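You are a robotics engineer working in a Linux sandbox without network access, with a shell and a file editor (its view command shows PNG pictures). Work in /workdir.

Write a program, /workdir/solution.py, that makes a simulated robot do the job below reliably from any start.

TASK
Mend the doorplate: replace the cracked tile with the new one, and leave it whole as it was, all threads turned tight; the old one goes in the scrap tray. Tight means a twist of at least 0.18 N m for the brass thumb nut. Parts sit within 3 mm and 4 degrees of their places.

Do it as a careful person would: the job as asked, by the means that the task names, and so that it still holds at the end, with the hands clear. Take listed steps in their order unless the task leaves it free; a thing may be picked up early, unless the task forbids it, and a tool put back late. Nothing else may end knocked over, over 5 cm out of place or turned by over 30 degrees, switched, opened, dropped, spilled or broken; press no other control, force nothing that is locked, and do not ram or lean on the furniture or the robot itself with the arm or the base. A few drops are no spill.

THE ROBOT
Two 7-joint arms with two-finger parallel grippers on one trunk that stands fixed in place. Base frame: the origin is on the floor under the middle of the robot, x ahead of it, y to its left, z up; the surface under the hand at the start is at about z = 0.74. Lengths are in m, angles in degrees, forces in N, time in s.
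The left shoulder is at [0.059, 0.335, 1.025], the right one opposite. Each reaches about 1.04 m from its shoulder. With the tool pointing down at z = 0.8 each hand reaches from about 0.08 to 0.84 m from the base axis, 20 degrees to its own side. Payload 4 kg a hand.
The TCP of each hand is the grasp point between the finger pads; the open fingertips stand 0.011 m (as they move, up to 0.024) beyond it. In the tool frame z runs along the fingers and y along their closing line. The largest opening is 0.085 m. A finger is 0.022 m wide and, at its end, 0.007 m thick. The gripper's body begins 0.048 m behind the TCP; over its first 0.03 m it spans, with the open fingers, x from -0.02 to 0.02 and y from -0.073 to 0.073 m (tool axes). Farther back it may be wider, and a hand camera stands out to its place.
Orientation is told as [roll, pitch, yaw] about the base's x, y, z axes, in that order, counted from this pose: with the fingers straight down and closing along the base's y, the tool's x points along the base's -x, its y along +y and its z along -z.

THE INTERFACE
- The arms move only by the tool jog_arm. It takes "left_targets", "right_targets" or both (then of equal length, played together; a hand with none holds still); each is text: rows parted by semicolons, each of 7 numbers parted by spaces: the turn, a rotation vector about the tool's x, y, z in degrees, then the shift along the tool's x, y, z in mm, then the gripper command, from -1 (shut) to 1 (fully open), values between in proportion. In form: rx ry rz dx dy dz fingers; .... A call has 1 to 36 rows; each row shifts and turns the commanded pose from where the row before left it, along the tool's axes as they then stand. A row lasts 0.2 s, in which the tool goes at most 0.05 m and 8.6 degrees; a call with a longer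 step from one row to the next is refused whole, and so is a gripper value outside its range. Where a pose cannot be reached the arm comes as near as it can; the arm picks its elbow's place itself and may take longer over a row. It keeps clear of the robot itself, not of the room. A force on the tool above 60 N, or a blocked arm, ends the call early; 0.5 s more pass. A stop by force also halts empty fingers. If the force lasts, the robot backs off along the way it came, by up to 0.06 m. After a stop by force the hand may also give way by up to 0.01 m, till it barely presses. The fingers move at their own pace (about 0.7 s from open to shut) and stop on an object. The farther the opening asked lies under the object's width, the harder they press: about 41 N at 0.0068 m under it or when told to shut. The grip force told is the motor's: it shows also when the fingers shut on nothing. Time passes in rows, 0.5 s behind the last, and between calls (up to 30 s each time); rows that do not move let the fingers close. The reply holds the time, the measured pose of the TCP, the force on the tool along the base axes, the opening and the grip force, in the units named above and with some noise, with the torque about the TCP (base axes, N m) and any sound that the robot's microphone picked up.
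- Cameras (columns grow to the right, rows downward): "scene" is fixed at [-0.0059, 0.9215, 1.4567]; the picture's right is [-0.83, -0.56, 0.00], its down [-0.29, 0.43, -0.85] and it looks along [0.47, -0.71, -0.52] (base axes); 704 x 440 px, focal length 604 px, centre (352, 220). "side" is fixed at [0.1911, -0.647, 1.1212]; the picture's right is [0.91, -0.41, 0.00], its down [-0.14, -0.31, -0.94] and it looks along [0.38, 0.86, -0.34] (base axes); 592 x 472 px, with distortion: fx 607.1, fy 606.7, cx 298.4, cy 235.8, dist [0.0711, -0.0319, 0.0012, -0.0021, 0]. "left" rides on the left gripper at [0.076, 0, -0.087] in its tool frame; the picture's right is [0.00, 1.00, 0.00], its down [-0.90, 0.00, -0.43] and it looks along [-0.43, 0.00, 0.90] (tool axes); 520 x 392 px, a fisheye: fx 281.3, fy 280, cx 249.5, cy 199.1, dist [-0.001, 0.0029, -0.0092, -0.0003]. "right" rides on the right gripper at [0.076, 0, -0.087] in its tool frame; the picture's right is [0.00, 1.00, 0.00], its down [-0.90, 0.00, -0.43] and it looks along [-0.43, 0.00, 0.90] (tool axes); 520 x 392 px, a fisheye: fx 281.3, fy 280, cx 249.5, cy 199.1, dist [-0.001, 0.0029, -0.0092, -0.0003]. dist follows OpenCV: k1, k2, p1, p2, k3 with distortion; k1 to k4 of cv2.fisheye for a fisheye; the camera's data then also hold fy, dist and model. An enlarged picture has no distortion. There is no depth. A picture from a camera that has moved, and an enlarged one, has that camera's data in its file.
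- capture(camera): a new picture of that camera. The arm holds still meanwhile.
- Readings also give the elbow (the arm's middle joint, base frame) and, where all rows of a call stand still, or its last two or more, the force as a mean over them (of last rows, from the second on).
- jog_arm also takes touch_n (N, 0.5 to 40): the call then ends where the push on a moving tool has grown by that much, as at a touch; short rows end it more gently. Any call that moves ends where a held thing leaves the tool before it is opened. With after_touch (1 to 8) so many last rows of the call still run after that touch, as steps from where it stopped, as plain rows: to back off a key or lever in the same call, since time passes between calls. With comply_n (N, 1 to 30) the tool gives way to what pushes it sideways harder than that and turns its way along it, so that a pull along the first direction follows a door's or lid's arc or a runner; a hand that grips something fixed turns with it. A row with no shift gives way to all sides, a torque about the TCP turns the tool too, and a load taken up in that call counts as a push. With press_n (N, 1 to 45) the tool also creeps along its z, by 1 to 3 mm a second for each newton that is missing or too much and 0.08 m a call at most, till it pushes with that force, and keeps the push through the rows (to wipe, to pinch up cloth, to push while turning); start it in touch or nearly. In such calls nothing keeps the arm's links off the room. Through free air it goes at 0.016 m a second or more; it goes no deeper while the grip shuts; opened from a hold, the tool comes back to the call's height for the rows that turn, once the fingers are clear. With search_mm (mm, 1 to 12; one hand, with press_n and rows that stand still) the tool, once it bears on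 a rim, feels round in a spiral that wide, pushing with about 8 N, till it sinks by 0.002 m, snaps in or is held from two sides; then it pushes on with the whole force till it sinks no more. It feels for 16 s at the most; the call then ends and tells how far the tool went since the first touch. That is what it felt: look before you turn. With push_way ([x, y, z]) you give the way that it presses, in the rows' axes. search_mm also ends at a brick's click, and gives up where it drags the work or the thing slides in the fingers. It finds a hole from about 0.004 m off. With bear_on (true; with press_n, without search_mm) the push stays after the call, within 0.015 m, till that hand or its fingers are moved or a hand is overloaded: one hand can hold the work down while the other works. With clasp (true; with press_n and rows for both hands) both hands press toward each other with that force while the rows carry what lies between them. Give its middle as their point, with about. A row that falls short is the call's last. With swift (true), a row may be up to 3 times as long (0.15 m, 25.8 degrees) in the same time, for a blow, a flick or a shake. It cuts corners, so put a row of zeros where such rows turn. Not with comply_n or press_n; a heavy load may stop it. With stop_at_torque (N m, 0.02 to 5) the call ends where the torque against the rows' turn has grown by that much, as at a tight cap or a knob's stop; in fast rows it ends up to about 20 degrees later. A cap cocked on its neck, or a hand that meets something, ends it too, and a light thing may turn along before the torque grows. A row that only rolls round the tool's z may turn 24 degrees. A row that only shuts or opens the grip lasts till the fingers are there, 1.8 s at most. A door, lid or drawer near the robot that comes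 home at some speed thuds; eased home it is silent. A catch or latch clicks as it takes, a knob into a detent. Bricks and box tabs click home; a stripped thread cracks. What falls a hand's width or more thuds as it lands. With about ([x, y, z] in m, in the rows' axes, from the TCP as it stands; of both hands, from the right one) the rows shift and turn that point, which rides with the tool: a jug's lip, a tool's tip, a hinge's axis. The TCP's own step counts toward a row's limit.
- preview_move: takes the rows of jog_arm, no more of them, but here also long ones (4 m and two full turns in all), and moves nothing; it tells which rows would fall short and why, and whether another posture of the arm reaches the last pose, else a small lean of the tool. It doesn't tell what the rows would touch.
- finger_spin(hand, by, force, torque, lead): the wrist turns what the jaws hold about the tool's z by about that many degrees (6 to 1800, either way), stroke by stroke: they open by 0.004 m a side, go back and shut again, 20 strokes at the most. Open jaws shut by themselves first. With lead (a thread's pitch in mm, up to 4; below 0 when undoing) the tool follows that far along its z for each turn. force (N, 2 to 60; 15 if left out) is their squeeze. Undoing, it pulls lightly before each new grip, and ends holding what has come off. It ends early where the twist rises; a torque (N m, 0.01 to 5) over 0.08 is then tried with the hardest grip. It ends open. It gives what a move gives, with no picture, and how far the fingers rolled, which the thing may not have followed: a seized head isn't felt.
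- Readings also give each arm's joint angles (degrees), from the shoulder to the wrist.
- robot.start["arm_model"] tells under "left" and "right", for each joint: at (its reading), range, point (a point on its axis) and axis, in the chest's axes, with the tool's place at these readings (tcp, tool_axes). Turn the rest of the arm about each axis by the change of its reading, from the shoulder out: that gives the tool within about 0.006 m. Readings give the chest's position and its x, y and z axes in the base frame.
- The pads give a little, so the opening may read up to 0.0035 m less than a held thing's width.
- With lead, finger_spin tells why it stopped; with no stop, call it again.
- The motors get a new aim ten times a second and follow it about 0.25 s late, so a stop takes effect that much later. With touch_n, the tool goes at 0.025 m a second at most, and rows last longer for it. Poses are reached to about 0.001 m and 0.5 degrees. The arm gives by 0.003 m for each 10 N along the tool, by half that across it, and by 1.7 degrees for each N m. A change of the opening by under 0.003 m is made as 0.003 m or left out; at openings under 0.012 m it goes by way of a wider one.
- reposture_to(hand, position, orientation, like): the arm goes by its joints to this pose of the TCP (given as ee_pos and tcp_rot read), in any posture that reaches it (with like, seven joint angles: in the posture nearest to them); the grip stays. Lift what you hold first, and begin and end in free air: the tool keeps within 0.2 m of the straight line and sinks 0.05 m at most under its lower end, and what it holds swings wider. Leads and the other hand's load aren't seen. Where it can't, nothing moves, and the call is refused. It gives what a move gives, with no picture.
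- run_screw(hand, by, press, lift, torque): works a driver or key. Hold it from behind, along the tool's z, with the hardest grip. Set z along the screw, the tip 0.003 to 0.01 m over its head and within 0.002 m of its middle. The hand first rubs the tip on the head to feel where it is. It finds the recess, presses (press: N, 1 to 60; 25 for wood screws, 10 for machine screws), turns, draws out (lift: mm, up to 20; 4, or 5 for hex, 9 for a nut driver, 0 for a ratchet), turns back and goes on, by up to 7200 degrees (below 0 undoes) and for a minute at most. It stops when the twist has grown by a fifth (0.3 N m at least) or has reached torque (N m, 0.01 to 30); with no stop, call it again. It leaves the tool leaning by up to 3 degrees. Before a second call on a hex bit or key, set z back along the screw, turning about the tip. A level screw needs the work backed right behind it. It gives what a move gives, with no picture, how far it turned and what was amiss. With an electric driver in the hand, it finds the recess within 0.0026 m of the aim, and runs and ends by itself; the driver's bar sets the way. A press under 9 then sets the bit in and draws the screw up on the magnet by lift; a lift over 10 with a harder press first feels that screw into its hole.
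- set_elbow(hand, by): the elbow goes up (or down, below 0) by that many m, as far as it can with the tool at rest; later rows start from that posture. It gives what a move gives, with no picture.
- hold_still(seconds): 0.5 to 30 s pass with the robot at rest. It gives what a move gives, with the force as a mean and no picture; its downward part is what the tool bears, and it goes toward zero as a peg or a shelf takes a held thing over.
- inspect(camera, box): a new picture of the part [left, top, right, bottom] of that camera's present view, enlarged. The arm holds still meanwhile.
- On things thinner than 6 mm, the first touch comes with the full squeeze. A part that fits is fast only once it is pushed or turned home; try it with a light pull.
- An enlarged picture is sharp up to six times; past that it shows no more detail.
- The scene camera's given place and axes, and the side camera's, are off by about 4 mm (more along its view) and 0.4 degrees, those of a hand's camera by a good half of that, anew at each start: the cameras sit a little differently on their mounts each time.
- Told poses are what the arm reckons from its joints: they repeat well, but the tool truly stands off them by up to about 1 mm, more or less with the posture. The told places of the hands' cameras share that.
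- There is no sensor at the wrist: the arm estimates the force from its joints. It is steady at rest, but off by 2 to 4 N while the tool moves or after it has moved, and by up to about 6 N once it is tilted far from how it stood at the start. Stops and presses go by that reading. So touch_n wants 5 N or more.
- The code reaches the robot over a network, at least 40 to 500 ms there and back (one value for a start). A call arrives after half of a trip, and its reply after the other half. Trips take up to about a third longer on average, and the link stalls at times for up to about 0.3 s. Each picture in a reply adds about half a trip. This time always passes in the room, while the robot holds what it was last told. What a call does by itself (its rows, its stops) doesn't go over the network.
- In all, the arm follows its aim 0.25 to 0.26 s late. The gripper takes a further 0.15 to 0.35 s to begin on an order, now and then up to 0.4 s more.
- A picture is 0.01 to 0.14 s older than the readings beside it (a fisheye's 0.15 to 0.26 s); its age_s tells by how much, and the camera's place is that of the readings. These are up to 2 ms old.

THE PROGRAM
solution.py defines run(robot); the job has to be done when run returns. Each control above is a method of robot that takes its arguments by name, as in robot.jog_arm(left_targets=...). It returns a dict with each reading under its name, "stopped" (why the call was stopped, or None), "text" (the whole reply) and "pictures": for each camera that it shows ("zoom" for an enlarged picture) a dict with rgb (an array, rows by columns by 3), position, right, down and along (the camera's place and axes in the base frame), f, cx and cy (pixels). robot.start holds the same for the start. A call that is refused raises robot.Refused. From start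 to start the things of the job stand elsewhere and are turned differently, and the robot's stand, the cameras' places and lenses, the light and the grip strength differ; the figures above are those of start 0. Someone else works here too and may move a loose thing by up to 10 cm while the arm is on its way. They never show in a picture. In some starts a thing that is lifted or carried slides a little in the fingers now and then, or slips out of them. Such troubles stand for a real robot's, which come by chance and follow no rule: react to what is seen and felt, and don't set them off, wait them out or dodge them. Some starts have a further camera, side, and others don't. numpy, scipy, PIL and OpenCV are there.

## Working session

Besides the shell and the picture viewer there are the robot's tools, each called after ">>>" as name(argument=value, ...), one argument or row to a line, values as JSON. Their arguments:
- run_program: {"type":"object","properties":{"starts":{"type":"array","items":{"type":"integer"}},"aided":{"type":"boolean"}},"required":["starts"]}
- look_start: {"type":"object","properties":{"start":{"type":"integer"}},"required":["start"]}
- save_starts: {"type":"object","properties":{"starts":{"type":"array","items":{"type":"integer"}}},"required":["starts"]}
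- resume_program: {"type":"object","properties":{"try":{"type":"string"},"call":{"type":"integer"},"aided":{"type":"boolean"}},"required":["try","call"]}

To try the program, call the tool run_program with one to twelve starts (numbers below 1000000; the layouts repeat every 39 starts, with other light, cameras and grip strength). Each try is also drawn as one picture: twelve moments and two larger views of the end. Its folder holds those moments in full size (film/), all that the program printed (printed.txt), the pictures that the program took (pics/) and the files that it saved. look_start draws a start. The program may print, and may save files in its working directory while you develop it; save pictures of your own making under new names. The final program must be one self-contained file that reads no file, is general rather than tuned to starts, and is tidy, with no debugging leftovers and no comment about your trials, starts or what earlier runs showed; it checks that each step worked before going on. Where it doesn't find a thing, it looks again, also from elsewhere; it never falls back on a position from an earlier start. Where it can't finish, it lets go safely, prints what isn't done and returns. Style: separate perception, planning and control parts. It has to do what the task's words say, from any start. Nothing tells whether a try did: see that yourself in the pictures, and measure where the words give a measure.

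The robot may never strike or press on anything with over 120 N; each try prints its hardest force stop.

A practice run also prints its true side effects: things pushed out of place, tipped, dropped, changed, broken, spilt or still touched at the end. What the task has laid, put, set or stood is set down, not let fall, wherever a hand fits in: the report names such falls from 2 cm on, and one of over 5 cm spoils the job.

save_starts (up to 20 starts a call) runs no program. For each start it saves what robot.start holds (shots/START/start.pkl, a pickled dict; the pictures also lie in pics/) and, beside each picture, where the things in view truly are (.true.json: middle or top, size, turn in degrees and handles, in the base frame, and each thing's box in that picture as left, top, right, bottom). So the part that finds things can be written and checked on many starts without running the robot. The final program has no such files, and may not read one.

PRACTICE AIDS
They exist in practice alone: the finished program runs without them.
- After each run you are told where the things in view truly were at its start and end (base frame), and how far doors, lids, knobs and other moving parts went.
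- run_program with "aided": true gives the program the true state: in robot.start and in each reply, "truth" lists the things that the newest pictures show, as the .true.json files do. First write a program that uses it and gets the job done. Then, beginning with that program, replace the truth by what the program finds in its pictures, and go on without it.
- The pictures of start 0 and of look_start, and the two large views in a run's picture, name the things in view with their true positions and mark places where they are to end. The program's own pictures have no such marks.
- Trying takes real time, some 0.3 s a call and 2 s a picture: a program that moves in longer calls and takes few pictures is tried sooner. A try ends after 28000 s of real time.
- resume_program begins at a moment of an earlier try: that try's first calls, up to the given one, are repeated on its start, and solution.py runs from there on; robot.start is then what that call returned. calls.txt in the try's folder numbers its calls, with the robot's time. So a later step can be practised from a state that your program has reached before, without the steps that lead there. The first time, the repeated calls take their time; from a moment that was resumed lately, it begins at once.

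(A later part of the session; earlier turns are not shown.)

```bash
cd /workdir && cat src/30*.py src/40*.py
```

```text
# ======================================================================================
# Planning
# ======================================================================================

SIDES = {'right': -1, 'left': 1}
WRIST = 0.31                # from the TCP back to the wrist
ARM_LENGTH = 0.728          # from the shoulder to the wrist, with the elbow not quite straight
ARM_FOLDED = 0.3
UPRIGHT_REACH = 0.695       # from the shoulder to where an upright hand can both look and work
ROLL_RANGE = 180            # how far the hand turns to either side of its middle yaw
LOOK_HEIGHT = 0.055         # how far over a grasp the hand takes its last look
CARRY_HEIGHT = 0.054        # of a carried part over the table: just clear of the nuts


def shoulder(side):
    return np.array([0.059, 0.335 * SIDES[side], 1.025])


def stretch(side, pose):
    return np.linalg.norm(transform(pose, (0, 0, WRIST)) - shoulder(side))


def span(side, points):
    """The level distance from the shoulder to points."""
    return np.linalg.norm(np.asarray(points)[..., :2] - shoulder(side)[:2], axis=-1)


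def middle_yaw(side, position):
    """The hand's yaw at this place with its last joint in the middle of its range."""
    return bearing(position - shoulder(side)) + 180 * SIDES[side]


def twist_of(side, pose):
    return abs(nearest(yaw_of(pose) - middle_yaw(side, pose[:3, 3]), 0))


def backed_off(pose, distance):
    return pose @ pose_at((0, 0, distance))


def drawn_in(side, pose, distance):
    """The pose shifted towards the shoulder."""
    return moved(pose, (*(-distance * heading(bearing(pose[:3, 3] - shoulder(side)))), 0))


def within_reach(side, pose):
    while stretch(side, pose) > ARM_LENGTH:
        pose = drawn_in(side, pose, 5 * MM)
    return pose


@dataclass
class Grasp:
    """A way to hold a part."""
    width: float
    hand: np.ndarray            # the hand's pose in the part's frame
    rest: np.ndarray            # how the part lies when it is set down from this grasp
    steps: int = 0              # how often it must be taken anew before it can be fitted
    effort: float = 0.0
    twists: tuple = (0, 180)    # those of the wrist at which the arm can make it
    spare: float = 0.0          # how much wider the part is between pads that meet it askew

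    @property
    def opening(self):
        return self.width + self.spare + 10 * MM


def plain_grasp(part, turn=0):
    """Upright and across the part, as it has to be held to be fitted."""
    return Grasp(part.size[1], pose_at((0, 0, part.tips + finger_reach(part.size[1])), turn), np.eye(4))


def leaning_hand(corner, lean, width):
    """The hand that leans towards x and has the lower corners of its pads at the given point."""
    return pose_at(corner, tilt=(0, lean)) @ pose_at((-FINGER_WIDTH / 2, 0, finger_reach(width)))


def quarter_turns(rest):
    """How many it takes to bring a part's top up."""
    return round(1 - rest[2, 2])


def grasps(part, pose):
    """Yields the ways of taking a part that lies like this."""
    rest = part.rest(pose)
    quarters = quarter_turns(rest)
    for turn in range(0, 360, 90 if part.symmetry or quarters == 1 else 15):
        lie = pose_at(yaw=-turn) @ rest
        base = np.linalg.inv(lie)
        length, width, height = (part.extent(axis) for axis in lie[:3, :3])
        tips = max(2.5 * MM, height - 20 * MM) if quarters else part.tips
        if width > FULL_OPENING:
            for x in BARS_X:
                yield Grasp(BAR_WIDTH, base @ pose_at((x, 0, tips + finger_reach(BAR_WIDTH))), rest, 1, 2)
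            continue

        plain = not quarters and np.isclose(width, part.size[1])
        off_flats = not part.symmetry and turn % NUT_FLATS > 0
        for shift in (0, length / 4, -length / 4):
            hand = pose_at((shift, 0, tips + finger_reach(width)))
            yield Grasp(width, base @ hand, rest, 0 if plain and not shift else quarters + 1, off_flats + bool(shift))

        for lean, skew in product(range(10, 61, 5), (0, 10, -10, 20, -20) if part.symmetry else (0,)):
            hand = pose_at(yaw=skew) @ leaning_hand((0, 0, 2.5 * MM), lean, width)
            effort = 7 + lean / 10 + abs(skew)
            yield Grasp(width, base @ hand, rest, quarters + 1, effort, (0, 60), 0.6 * MM * abs(skew))

        # Taken at a lean of 55 and set down at one of -35, the part makes a quarter turn. The pads must
        # cover its middle and clear the table both times.
        turned = pose_at((0, 0, length / 2), tilt=(0, -90)) @ pose_at((0, 0, -height / 2)) @ lie
        if turned[2, 2] > rest[2, 2] + 0.5:
            x = max(14.6 * MM - length / 2, 0)
            hand = leaning_hand((x, 0, max(2 * MM, height / 2 - 1.43 * x - 5 * MM)), 55, width)
            yield Grasp(width, base @ hand, turned, quarters, 0, (55, 105))


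class Table:
    """Where the table is bare, as several views agree on it."""

    def __init__(self, views, plate):
        self.grid = Grid(plate[:2, 3], 0.42, 3 * MM)
        self.z = plate[2, 3]
        bare, seen = np.sum([bare_table(view, self.grid, plate) for view in views], axis=0)
        self.free = (bare > 0.5 * seen) | (self.grid.distance_from(PLATE, plate) < 0.025)

    def strike_out(self, part, pose):
        self.free &= self.grid.distance_from(part, pose) > 0.02

    def clutter(self, points):
        """The share of the points that are not over bare table."""
        cells = np.round((points[:, :2] - self.grid.xy[0, 0]) / self.grid.cell).astype(int)
        return 1 - self.free[tuple(np.clip(cells, 0, self.grid.count - 1).T)].mean()


@dataclass
class Planner:
    """Chooses grasps and places for a part among the other things, by adding up points against each choice."""
    part: Part
    table: Table
    things: dict

    def awkwardness(self, side, grasp, pose):
        """Counts against a grasp: a stretched arm, a twisted wrist, and things in the gripper's way."""
        hand = pose @ grasp.hand
        stretches = [stretch(side, way) for way in (hand, backed_off(hand, LOOK_HEIGHT), raised(hand, CARRY_HEIGHT))]
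        twist, (least, most) = twist_of(side, hand), grasp.twists
        if min(stretches) < ARM_FOLDED or max(stretches) > ARM_LENGTH or not least <= twist <= most:
            return np.inf
        points = transform(hand, gripper_points(grasp.opening))
        depth = max(self.table.z - points[:, 2].min(), *(thing.depth(at, points) for thing, at in self.things.items()))
        return (60 * max(max(stretches) - 0.69, 0) + (twist / 130) ** 4 + (40 + depth / MM) * (depth > 0)
                + 3 * self.table.clutter(points[points[:, 2] < hand[2, 3] + 0.06]))

    def grasp(self, wanted, pose, goal, misses):
        """The side and the grasp by which the part gets soonest into the wanted hand, ready for the goal.

        `misses` are hand poses that have failed; the like of them are tried last.
        """
        def cost(choice):
            side, grasp = choice
            hands = [pose @ grasp.hand @ pose_at(yaw=turn) for turn in (0, 180)]
            failures = sum(not differs(hand, miss, 4 * MM, 20) for hand in hands for miss in misses)
            at_goal = (twist_of(side, goal @ grasp.hand) / 130) ** 4 if goal is not None and not grasp.steps else 0
            return (10 * grasp.steps + grasp.effort + 6 * (side != wanted) + 15 * failures + at_goal
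                    + self.awkwardness(side, grasp, pose))

        choice = min(product(SIDES, grasps(self.part, pose)), key=cost)
        if cost(choice) == np.inf:
            raise Trouble(f'the {self.part.name} lies out of reach')
        return choice

    def parking(self, side, grasp, hand, wanted):
        """Where the hand, now at the given pose, should set the part down for the wanted hand to take it."""
        following = [other for other in grasps(self.part, grasp.rest) if other.steps == quarter_turns(grasp.rest)]

        def judge(footing):
            cost = self.awkwardness(side, grasp, footing @ grasp.rest)
            return cost if cost == np.inf else cost + min(
                self.awkwardness(wanted, other, footing @ grasp.rest) for other in following)

        yaws = yaw_of(hand) - yaw_of(grasp.rest @ grasp.hand) + np.array(sorted(range(-165, 181, 15), key=abs))
        return self.spot(hand @ np.linalg.inv(grasp.hand), yaws, judge) @ grasp.rest

    def spot(self, near, yaws, judge):
        """The pose on bare table that is the best compromise of being near, roomy and good for the judge."""
        grid, room = self.table.grid, 0.028
        free = self.table.free & np.all([grid.distance_from(*thing) > 0 for thing in self.things.items()], axis=0)
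        headroom = ndimage.distance_transform_edt(self.table.free) * grid.cell
        way = np.linalg.norm(grid.xy - near[:2, 3], axis=-1) + 3 * np.maximum(0.1 - headroom, 0)
        costs = []
        for yaw in yaws:
            stamp = Grid((0, 0), max(self.part.size) / 2 + 2 * room, grid.cell)
            stamp = np.uint8(stamp.distance_from(self.part, pose_at(yaw=yaw)) <= room)
            fits = cv2.erode(np.uint8(free), stamp, borderValue=0)
            costs.append(np.where(fits, (way + abs(yaw - yaws[0]) * 0.5 * MM) / 0.03, np.inf)[::4, ::4])
        costs = np.array(costs)
        best, best_cost = None, np.inf
        for k, i, j in zip(*np.unravel_index(np.argsort(costs, axis=None), costs.shape)):
            if costs[k, i, j] >= best_cost:
                break
            pose = pose_at([*grid.xy[4 * i, 4 * j], self.table.z], yaws[k])
            cost = costs[k, i, j] + judge(pose)
            if cost < best_cost:
                best, best_cost = pose, cost
        if best is None:
            raise Trouble(f'there is no free place for the {self.part.name}')
        return best


# ======================================================================================
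# Control
# ======================================================================================

TOOL_AXES = np.diag([-1.0, 1.0, -1.0])      # the robot's tool axes in the hand's frame
SQUEEZE = 8 * MM                            # shutting this far under a part's width gives the full grip
USUAL_POSTURE = [0, -4, 0, 120, 0, 64, 0]   # elbow up, wrist in the middle of its range


class Hand:
    """One arm with its gripper and camera."""

    def __init__(self, robot, side):
        self.robot, self.side = robot, side
        self.reading = robot.start
        self.start = self.pose
        self.aim = self.pose                # the pose that the rows have led to
        self.yaw = self.measured_yaw()      # of the aim, counted without wrapping
        self.opening = FULL_OPENING
        self.camera = Camera(robot.start['pictures'][side])
        self.camera_place = np.linalg.inv(self.pose) @ self.camera.told
        self.calibrated = False
        self.part = None                    # what it holds, by which grasp, and that part's pose in the hand
        self.grasp = None
        self.hold = None

    @property
    def pose(self):
        pose = pose_at(self.reading[f'{self.side}_ee_pos'])
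        pose[:3, :3] = Rotation.from_euler('xyz', self.reading[f'{self.side}_tcp_rot'], degrees=True).as_matrix()
        return pose

    @property
    def width(self):
        return self.reading[f'{self.side}_grip_width']

    @property
    def part_pose(self):
        return self.pose @ self.hold

    def wait(self):
        self.reading = self.robot.hold_still(seconds=0.5)

    def read_torque(self):
        """The torque on the hand about the vertical, as a mean at rest, since single readings scatter."""
        torques = []
        for _ in range(5):
            self.wait()
            torques.append(self.reading[f'{self.side}_ft_torque'][2])
        return np.mean(torques)

    def look(self, points=None, hidden=()):
        """A view of the points, enlarged; without points, the whole view."""
        self.wait()
        self.camera.told = self.pose @ self.camera_place
        picture = take_picture(self.robot, self.side, self.camera, points)
        return View(picture, self.camera.mount, [*gripper_solids(self.pose, self.width), *hidden])

    def row_to(self, pose):
        """The row that takes the aim to the pose, as exactly as the robot reads it."""
        step = np.linalg.inv(self.aim) @ pose
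        turn = np.round(Rotation.from_matrix(step[:3, :3]).as_rotvec(degrees=True), 1)
        return self.row(turn, np.round(step[:3, 3] / MM, 1))

    def row(self, turn=(0, 0, 0), shift_mm=(0, 0, 0)):
        self.aim = self.aim @ moved(np.eye(4), np.multiply(shift_mm, MM), turn)
        numbers = [*TOOL_AXES @ turn, *TOOL_AXES @ shift_mm]
        return ' '.join(f'{number:.1f}' for number in numbers) + f' {2 * self.opening / FULL_OPENING - 1:.3f}'

    def send(self, rows, **stops):
        """Plays the rows and returns whether one of the given stops ended them early."""
        stopped = None
        while rows and not stopped:
            self.reading = self.robot.jog_arm(**{f'{self.side}_targets': ';'.join(rows[:36])}, **stops)
            rows, stopped = rows[36:], self.reading['stopped']
        if stopped:
            self.take_stock(stopped, expected=bool(stops))
        self.check_hold()
        return bool(stopped)

    def take_stock(self, stopped, expected):
        """After a stop, the robot goes on from where the hand stands."""
        self.aim, self.yaw = self.pose, self.measured_yaw()
        if not expected:
            self.wait()
            self.check_hold()
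            raise Blocked(f'the {self.side} hand was stopped: {stopped}')

    def measured_yaw(self):
        roll = SIDES[self.side] * self.reading[f'{self.side}_joint angles'][6]
        return nearest(yaw_of(self.pose), middle_yaw(self.side, self.pose[:3, 3]) - roll)

    def check_hold(self):
        if self.part and self.width < self.grasp.width - 5 * MM:
            part, self.part = self.part, None
            raise Slipped(f'the {part.name} slipped out of the fingers', self.part_pose)

    def move(self, goal, step=40 * MM, **stops):
        """Goes to the goal in a straight line, turning whichever way the wrist allows."""
        middle = middle_yaw(self.side, goal[:3, 3])
        yaw = nearest(yaw_of(goal), self.yaw)
        if abs(yaw - middle) > ROLL_RANGE + (15 if abs(yaw - self.yaw) < 15 else 0):
            yaw = nearest(yaw, middle)
        start = np.array([*self.aim[:3, 3], self.yaw, *tilt_of(self.aim)])
        change = np.array([*goal[:3, 3], yaw, *tilt_of(goal)]) - start
        count = int(max(np.linalg.norm(change[:3]) / step, np.linalg.norm(change[3:]) / 8)) + 1
        ways = [start + change * (k + 1) / count for k in range(count)]
        self.yaw = yaw
        return self.send([self.row_to(pose_at(way[:3], way[3], way[4:])) for way in ways], **stops)

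    def go(self, goal, step=40 * MM):
        """Moves through free air and checks that the hand got there."""
        self.move(goal, step)
        if differs(self.pose, goal, 1.5 * MM, 3):
            self.wait()
            self.aim[:3, 3] = self.pose[:3, 3]
            self.move(goal, step)
            if differs(self.pose, goal, 8 * MM, 3):
                raise Blocked(f'the {self.side} hand cannot reach its goal')

    def travel(self, goal, height):
        """Goes up, over and down to the goal, with the TCP no lower than `height` on the way."""
        for pose in (self.aim, goal):
            if pose[2, 3] < height - 3 * MM and gap(self.aim, goal) > 10 * MM:
                self.go(raised(pose, height - pose[2, 3]))
        self.go(goal)

    def feel(self, goal, expected=0.0):
        """Creeps towards the goal till the hand touches something; returns how far short it stopped.

        The arm's sense of force errs as it moves, so a touch well before the expected one must come twice.
        """
        short = np.inf
        for _ in range(4):
            touched = self.move(goal, 2 * MM, touch_n=5)
            before, short = short, self.pose[2, 3] - goal[2, 3]
            if not touched or short < expected + 1.5 * MM or short > before - 0.7 * MM:
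                break
        return short

    def lower_to(self, goal, beyond=6 * MM):
        """Feels for something to stand on at the goal; returns how far over the goal the hand stopped."""
        return self.feel(raised(goal, -beyond), beyond) - beyond

    def wiggle(self, radius):
        """Leans lightly on what it touches and circles once, so that a chamfer can take hold."""
        centre = raised(self.aim, -1 * MM)
        turns = [moved(centre, (*radius * heading(angle), 0)) for angle in range(0, 405, 45)]
        self.send([self.row_to(pose) for pose in [centre, *turns, centre]])

    def roll(self, angle, rise=0.0, step=23.0, opening=None):
        """Turns about the fingers' axis, rising evenly; with `opening`, the fingers go there first."""
        rows = []
        if opening:
            self.opening = opening
            rows.append(self.row())
        count = int(max(abs(angle) / step, abs(rise) / (2 * MM))) + 1
        turns, rises = (np.diff(np.round(np.linspace(0, total, count + 1), 1)) for total in (angle, rise / MM))
        self.yaw += angle
        self.send(rows + [self.row((0, 0, turn), (0, 0, up)) for turn, up in zip(turns, rises)])

    def set_opening(self, opening):
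        self.opening = min(opening, FULL_OPENING)
        self.send([self.row()])

    def shut_on(self, part, grasp):
        self.set_opening(grasp.width - SQUEEZE)
        if not -4.5 * MM < self.width - grasp.width < 2.5 * MM + grasp.spare:
            raise Slipped(f'the fingers did not get hold of the {part.name}')
        self.part, self.grasp, self.hold = part, grasp, np.linalg.inv(grasp.hand)

    def let_go(self, room=14 * MM):
        self.part = None
        self.set_opening(self.width + room)

    def rest(self):
        """Draws the hand up and back, out of the other one's way, and gives the arm its usual posture."""
        place = shoulder(self.side) + (0.25, 0, -0.03)
        twist = np.clip(self.yaw - middle_yaw(self.side, self.aim[:3, 3]), -160, 160)
        self.move(within_reach(self.side, raised(self.aim, max(TABLE_Z + 0.16 - self.aim[2, 3], 0))))
        for share in (1, 1, 0.5, 0):
            self.move(pose_at(place, middle_yaw(self.side, place) + share * twist))
            with suppress(self.robot.Refused):
                self.reading = self.robot.reposture_to(hand=self.side, position=place.tolist(),
                                                       orientation=[0, 0, 180], like=USUAL_POSTURE)
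                break
        self.aim, self.yaw = self.pose, self.measured_yaw()
        self.check_hold()


def take_picture(robot, name, camera, points=None):
    if points is None:
        return robot.capture(camera=name)['pictures'][name]
    return robot.inspect(camera=name, box=camera.box_around(points))['pictures']['zoom']


NUT_OPENING = 35 * MM
NUT_SHUT = NUT.size[1] - SQUEEZE
FIRM_PRESS = 5.5 * MM       # the arm gives this much under the push that keeps the loose plate from turning
FIRST_TURN = 30             # by which a nut is broken loose
TIGHT = 0.22                # N m: the twist asked for, with a margin for the arm's coarse sense of torque


def stroke_end(hand, way):
    """The yaw near one end of the wrist's range at which the pads meet the nut's flats as they do now."""
    return nearest(hand.yaw, middle_yaw(hand.side, hand.aim[:3, 3]) + 160 * way, NUT_FLATS)


def wind(hand, yaw, height):
    """Turns the open fingers round the nut to a new yaw and height."""
    hand.roll(yaw - hand.yaw, height - hand.aim[2, 3], opening=NUT_OPENING)


def grip_nut(hand, press=0.0):
    """Shuts the fingers on two flats of the nut and leans on it."""
    hand.set_opening(NUT_SHUT)
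    if hand.width > NUT.size[1]:
        inward = np.sign(middle_yaw(hand.side, hand.aim[:3, 3]) - hand.yaw)
        wind(hand, hand.yaw + inward * NUT_FLATS / 2, hand.aim[2, 3])
        hand.set_opening(NUT_SHUT)
    if hand.width < NUT.size[1] - 5 * MM:
        raise Slipped('the thumb nut is not between the fingers')
    if press:
        hand.send([hand.row(shift_mm=(0, 0, -press / MM))])


def turn_nut(hand, angle, step=23.0):
    """Turns the gripped nut along its thread."""
    hand.roll(angle, angle / 360 * THREAD_PITCH, step)


def unscrew(hand, height, done, wanted):
    """Turns the nut on from `done` to `wanted` degrees off its seat, at which the TCP has the given height."""
    while done < wanted:
        wind(hand, stroke_end(hand, -1), height + min(done / 360, THREAD_TURNS) * THREAD_PITCH)
        grip_nut(hand)
        angle = min(stroke_end(hand, 1) - hand.yaw, wanted - done)
        turn_nut(hand, angle)
        done += round(angle)


def run_down(hand, height, turns):
    """Turns the nut down its thread, to just short of its seat, at which the TCP has the given height."""
    to_go, margin = round(turns * 360), 30
    while to_go > margin:
        wind(hand, stroke_end(hand, 1), height + to_go / 360 * THREAD_PITCH)
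        grip_nut(hand, 1.5 * MM)
        angle = min(round(hand.yaw - stroke_end(hand, -1)), to_go - margin)
        turn_nut(hand, -angle)
        to_go -= angle


def loosen(hand):
    """Breaks the gripped nut loose."""
    turn_nut(hand, FIRST_TURN, 5)
    return True


def tighten(hand):
    """Turns the gripped nut on by up to a quarter turn; returns the twist reached, or 0 if it is not tight yet.

    A nut that will go no farther prises the pads apart with its knurl. The twist is measured just then.
    """
    narrowest = hand.width
    for _ in range(9):
        turn_nut(hand, -10, 8)
        if hand.width > narrowest + 0.2 * MM:
            loaded = hand.read_torque()
            hand.set_opening(NUT_OPENING)
            twist = loaded - hand.read_torque()
            return twist if twist > TIGHT else 0
        narrowest = min(narrowest, hand.width)
    return 0
```

```bash
cd /workdir && sed -n 1,330p src/50*.py
```

```text
# ======================================================================================
# The job
# ======================================================================================

WORK_AREA = (0.6, -0.05), 0.55      # the middle and the radius of what the hands can reach


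class Bench:
    """What is known of the things on the table, and the ways of looking that keep it up to date."""

    def __init__(self, robot):
        self.robot = robot
        self.hands = {side: Hand(robot, side) for side in SIDES}
        self.cameras = {name: Camera(picture) for name, picture in robot.start['pictures'].items() if name not in SIDES}
        self.active = None
        self.z = TABLE_Z
        self.table = None
        self.plate = None
        self.plate_home = None
        self.fitted = {}            # the parts on the plate, with their poses in its frame
        self.loose = {}             # the other things, with the poses in which they were last seen

    @property
    def plate_shape(self):
        """The plate with its frame, unless that is known to be off its seat."""
        seat = self.plate @ FRAME.seat_at(0)
        frame = turned_like(FRAME, self.loose.get(FRAME, seat), seat)
        return BARE_PLATE if differs(frame, seat, 5 * MM, 5) else PLATE

    def others(self, part):
        things = {PLATE: self.plate, **{other: self.plate @ seat for other, seat in self.fitted.items()}, **self.loose}
        return {other: pose for other, pose in things.items() if other is not part}

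    def twins(self, part):
        """Solids that cover the things that the part could be taken for."""
        return [other.hull(pose) for other, pose in self.others(part).items() if other.tips and other.size == part.size]

    def planner(self, part):
        return Planner(part, self.table, self.others(part))

    def use(self, hand):
        """Gives the bench to this hand."""
        if self.active is not hand:
            for other in self.hands.values():
                if other is not hand:
                    other.rest()
            self.active = hand
        if not hand.calibrated and self.table:
            self.calibrate(hand)

    def travel(self, hand, goal):
        height = self.z + 0.085
        if hand.part:
            height = self.z + CARRY_HEIGHT + hand.pose[2, 3] - hand.part.lowest(hand.part_pose)
        elif leans(hand.aim) and angle_between(hand.aim, goal) > 20:
            hand.rest()
        hand.travel(goal, height)

    def look(self, name, points=None, hidden=()):
        """A view from the named camera, with the given solids and whatever its hand holds masked out."""
        if name in self.cameras:
            return View(take_picture(self.robot, name, self.cameras[name], points), hidden=hidden)
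        hand = self.hands[name]
        return hand.look(points, [*hidden, hand.part.hull(hand.part_pose, 2 * MM)] if hand.part else hidden)

    def viewpoints(self, hand, pose, height):
        """Takes the hand over the pose and yields at three yaws, so that no glare spoils every view."""
        place = within_reach(hand.side, pose_at([*pose[:2, 3], self.z + height]))[:3, 3]
        way = 1 if hand.yaw < middle_yaw(hand.side, hand.aim[:3, 3]) else -1
        for turn in (-120, 0, 120):
            self.travel(hand, pose_at(place, middle_yaw(hand.side, place) + way * turn))
            yield

    def inspect(self, name, part, guess, hidden, play):
        """The part's pose in an enlarged view, or None.

        What is not at table height is only a picture of the part. A fallen tile shows no digit to be told by,
        so it counts only where no other tile lies.
        """
        view = self.look(name, part.hull(guess, 0.018), hidden)
        pose = measure(view, part, guess, play)
        if pose is None or not -0.012 < part.lowest(pose) - self.z < 0.055:
            return None
        for other, at in self.others(part).items():
            if fallen(pose) and other.size == part.size:
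                view.hide(other.hull(at))
        return pose if not fallen(pose) or view.sees(view.project(transform(pose, [[part.middle]]))) else None

    def scan(self, name, part, middle, reach, heights, hidden, play=None):
        """Looks over an area for the part, then at the likely places enlarged; yields what it finds there."""
        whole = self.look(name, hidden=hidden)
        found = [hit for height in heights for hit in match(whole, part, [*middle, self.z + height], reach)]
        for score, guess in sorted(found, key=lambda hit: -hit[0])[:4]:
            pose = self.inspect(name, part, guess, hidden, play) if score > 0.28 else None
            if pose is not None:
                yield pose

    def search(self, part, heights=(0,), hidden=(), play=None):
        """Finds the part anywhere on the table: with every camera as it stands, then with the hands elsewhere."""
        def sweeps():
            yield from ('right', *self.cameras, 'left')
            for hand in self.hands.values():
                if self.active in (None, hand) or not self.active.part:
                    self.use(hand)
                    for x, y in ((0.45, 0.05), (0.5, 0.3)):
                        for _ in self.viewpoints(hand, pose_at((x, y * SIDES[hand.side], 0)), 0.29):
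                            yield hand.side
                    hand.rest()
            yield from self.cameras

        pose = likeliest(pose for name in sweeps() for pose in self.scan(name, part, *WORK_AREA, heights, hidden, play))
        if pose is None:
            raise Trouble(f'the {part.name} is nowhere to be seen')
        return pose

    def locate(self, hand, part, guess, play=None):
        """The part's pose: where it should be, else near there from other sides, else anywhere."""
        twins = self.twins(part)
        heights = (0, BACK_TOP, NUT.seat) if part.tips else (0,)
        pose = self.inspect(hand.side, part, guess, twins, play)
        if pose is None:
            pose = likeliest(pose for _ in self.viewpoints(hand, guess, 0.15)
                             for pose in self.scan(hand.side, part, guess[:2, 3], 0.2, heights, twins))
        if pose is None:
            pose = self.search(part, heights, twins)
            self.use(hand)
        return turned_like(part, pose, guess)

    def see(self, hand, part, play=None):
        """Looks where a loose thing lies now; returns its pose."""
        pose = self.locate(hand, part, self.loose[part], play)
        if np.linalg.norm(tilt_of(part.footing(pose))) < 3:
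            pose = part.levelled(pose, part.footing(pose)[2, 3])
        self.loose[part] = raised(pose, max(self.z - part.lowest(pose), 0))
        return self.loose[part]

    def see_plate(self, hand):
        self.plate = PLATE.levelled(self.locate(hand, self.plate_shape, self.plate), self.z)

    def see_seated(self, hand, part, seat, play=SEATED):
        """Looks at the plate and at a part that has been left at a pose in its frame; returns the part's pose."""
        self.loose[part] = self.plate @ seat
        self.see_plate(hand)
        self.loose[part] = self.plate @ seat
        return self.see(hand, part, play)

    def plate_stayed(self, hand):
        """Looks at the plate; if someone has moved it, it is to be left there."""
        before = self.plate
        self.see_plate(hand)
        if differs(before, self.plate):
            self.plate_home = self.plate @ np.linalg.inv(before) @ self.plate_home
        return not differs(before, self.plate)

    def approach_plate(self, hand, hover):
        """Brings the hand to a pose in the plate's frame and sees that the plate is still there."""
        self.use(hand)
        for _ in range(3):
            self.travel(hand, within_reach(hand.side, self.plate @ hover))
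            if self.plate_stayed(hand):
                return
        raise Trouble('the doorplate does not stay put')

    def calibrate(self, hand):
        """Finds how the hand's camera sits, from views of the plate from three sides; returns the views."""
        for _ in range(3):
            views = [hand.look() for _ in self.viewpoints(hand, self.plate, 0.13)]
            play = LYING if self.table else (*LYING[:2], 5 * MM, *LYING[3:])
            found = fit(views, self.plate_shape, self.plate, play, 8 * MM, calibrate=True)
            if found.support > SURE:
                hand.camera.mount, hand.calibrated = found.mount, True
                self.plate = PLATE.levelled(found.pose, self.z)
                return views
            self.see_plate(hand)
        raise Trouble(f'the {hand.side} camera gives no steady view of the doorplate')


class Handler:
    """Picks parts up and puts them down, and goes after those that move or slip."""

    def __init__(self, bench):
        self.bench = bench

    def bring(self, part, taker, deliver, arrived, goal=None):
        """Works till the part is seen in a pose that `arrived` accepts.

        `deliver` gets it there once the hand `taker` holds it plainly. A part that this hand cannot take so
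        is first moved, or turned over, by whichever hand can.
        """
        bench, misses, trouble = self.bench, [], None
        for _ in range(40):
            hand = bench.active
            try:
                if trouble:
                    self.recover(hand, part, trouble)
                    trouble = None
                elif hand.part and hand is taker and not hand.grasp.steps:
                    deliver()
                elif hand.part:
                    self.park(hand, taker)
                elif arrived(bench.loose[part]):
                    return
                else:
                    self.pick_up(part, taker, goal, misses)
            except Mishap as error:
                trouble = error
        raise Trouble(f'the {part.name} could not be brought to its place')

    def recover(self, hand, part, trouble):
        print(f'Trying again, because {trouble}.')
        bench = self.bench
        if isinstance(trouble, Blocked):
            hand.rest()
            return
        if trouble.pose is not None:
            bench.loose[part] = part.levelled(trouble.pose, bench.z)
        self.withdraw(hand)
        bench.see(hand, part)

    def pick_up(self, part, taker, goal, misses):
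        """Looks at the part from over the best grasp and takes it, unless it proves to lie elsewhere."""
        bench, guess = self.bench, self.bench.loose[part]
        side, grasp = bench.planner(part).grasp(taker.side, guess, goal, misses)
        hand = bench.hands[side]
        bench.use(hand)
        misses.append(guess @ grasp.hand)
        hand.opening = grasp.opening
        bench.travel(hand, backed_off(guess @ grasp.hand, LOOK_HEIGHT))
        if not differs(guess, bench.see(hand, part)):
            self.reach_down(hand, part, bench.loose[part] @ grasp.hand)
            hand.shut_on(part, grasp)
        misses.pop()
        if hand.part:
            self.lift(hand)

    def reach_down(self, hand, part, goal):
        self.bench.travel(hand, backed_off(goal, 0.03))
        if hand.feel(goal) > 2.5 * MM:
            raise Slipped(f'the fingers met something on their way down to the {part.name}')

    def lift(self, hand):
        height = max(self.bench.z + CARRY_HEIGHT - hand.part.lowest(hand.part_pose), 0.015)
        hand.go(raised(hand.aim, height), 6 * MM)
        self.bench.loose[hand.part] = hand.part_pose

    def withdraw(self, hand):
        """Opens the fingers and draws them back."""
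        with suppress(Mishap):      # a part that has just slipped may stop the arm once more
            if hand.part or hand.opening < hand.width - 1 * MM:
                hand.let_go()
            hand.move(backed_off(hand.aim, 0.02), 10 * MM)
        hand.move(within_reach(hand.side, raised(hand.aim, max(self.bench.z + 0.09 - hand.aim[2, 3], 0.02))))

    def carry_over(self, hand, place):
        above = raised(place, self.bench.z + CARRY_HEIGHT - hand.part.lowest(place))
        self.bench.travel(hand, within_reach(hand.side, above @ np.linalg.inv(hand.hold)))

    def see_hold(self, hand, points=()):
        """Measures how the part lies in the fingers; returns the view, which shows the points too."""
        view = hand.look(np.vstack([hand.part.hull(hand.part_pose, 4 * MM), *points]))
        pose = measure(view, hand.part, hand.part_pose, HELD, least=LIKELY)
        if pose is not None:
            hand.hold = np.linalg.inv(hand.pose) @ pose
        view.hide(hand.part.hull(hand.part_pose, 1 * MM))
        return view

    def set_down(self, hand, place):
        """Lowers the held part till it stands; lets go only if that is at the height of the place."""
        part, plain = hand.part, not hand.grasp.steps
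        self.carry_over(hand, place)
        if plain:
            self.see_hold(hand)
        goal = place @ np.linalg.inv(hand.hold)
        hand.go(raised(goal, 0.035))
        if not -3 * MM < hand.lower_to(goal) < (3 if plain else 10) * MM:
            self.lift(hand)
            return False
        self.withdraw(hand)
        self.bench.loose[part] = place
        self.bench.see(hand, part)
        return True

    def park(self, hand, taker):
        """Sets the held part down on bare table, where the hand `taker` can take it well."""
        part = hand.part
        place = self.bench.planner(part).parking(hand.side, hand.grasp, hand.pose, taker.side)
        if not self.set_down(hand, place):
            self.bench.table.strike_out(part, part.footing(place))

    def fit_in(self, hand, seat, entry):
        """Lowers the held part into its seat on the plate, which it enters `entry` higher up, and lets go."""
        part = hand.part
        for nudge in ((0, 0), (0, 0), (0, 0), (0.6, 0), (-0.6, 0), (0, 0.6), (0, -0.6), (1.1, 0), (-1.1, 0)):
            goal = self.take_aim(hand, seat) @ pose_at([*np.multiply(nudge, MM), 0]) @ np.linalg.inv(hand.hold)
            hand.go(raised(goal, entry + 10 * MM))
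            hand.go(raised(goal, entry + 3 * MM), 3 * MM)
            short = hand.lower_to(goal)
            if short > entry / 2 and not part.symmetry:
                hand.wiggle(0.7 * MM)
                short = hand.lower_to(goal)
            if abs(short) < min(0.65 * entry, 4 * MM):
                self.withdraw(hand)
                self.bench.see_seated(hand, part, seat)
                return
            self.lift(hand)
        raise Trouble(f'the {part.name} does not go into its place')

    def take_aim(self, hand, seat):
        """Holds the part by its seat and measures both in one picture; returns the seat's pose."""
        bench, part = self.bench, hand.part
        for _ in range(3):
            place = bench.plate @ seat
            aside = (place @ np.linalg.inv(hand.hold))[:3, :2] @ part.aside
            if part is FRAME:
                aside *= np.sign(aside @ (shoulder(hand.side) - place[:3, 3]))
            self.carry_over(hand, moved(place, aside))
            nearby = transform(moved(hand.pose, -aside), box((-0.11, 0), (-0.056, 0.056), (0,)))
            nearby[:, 2] = bench.z + BACK_TOP
            view = self.see_hold(hand, [nearby])
            found = fit([view], bench.plate_shape, bench.plate, KNOWN)
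            if found.support > 0.5:
                bench.plate = PLATE.levelled(found.pose, bench.z)
                place = pose_at((found.pose @ seat)[:3, 3], yaw_of(found.pose @ seat))
                return place if part.symmetry else raised(find_stud(view, raised(place, -seat[2, 3])), seat[2, 3])
            if bench.plate_stayed(hand):
                return bench.plate @ seat
        raise Trouble('the doorplate does not stay put')


class Job:
```

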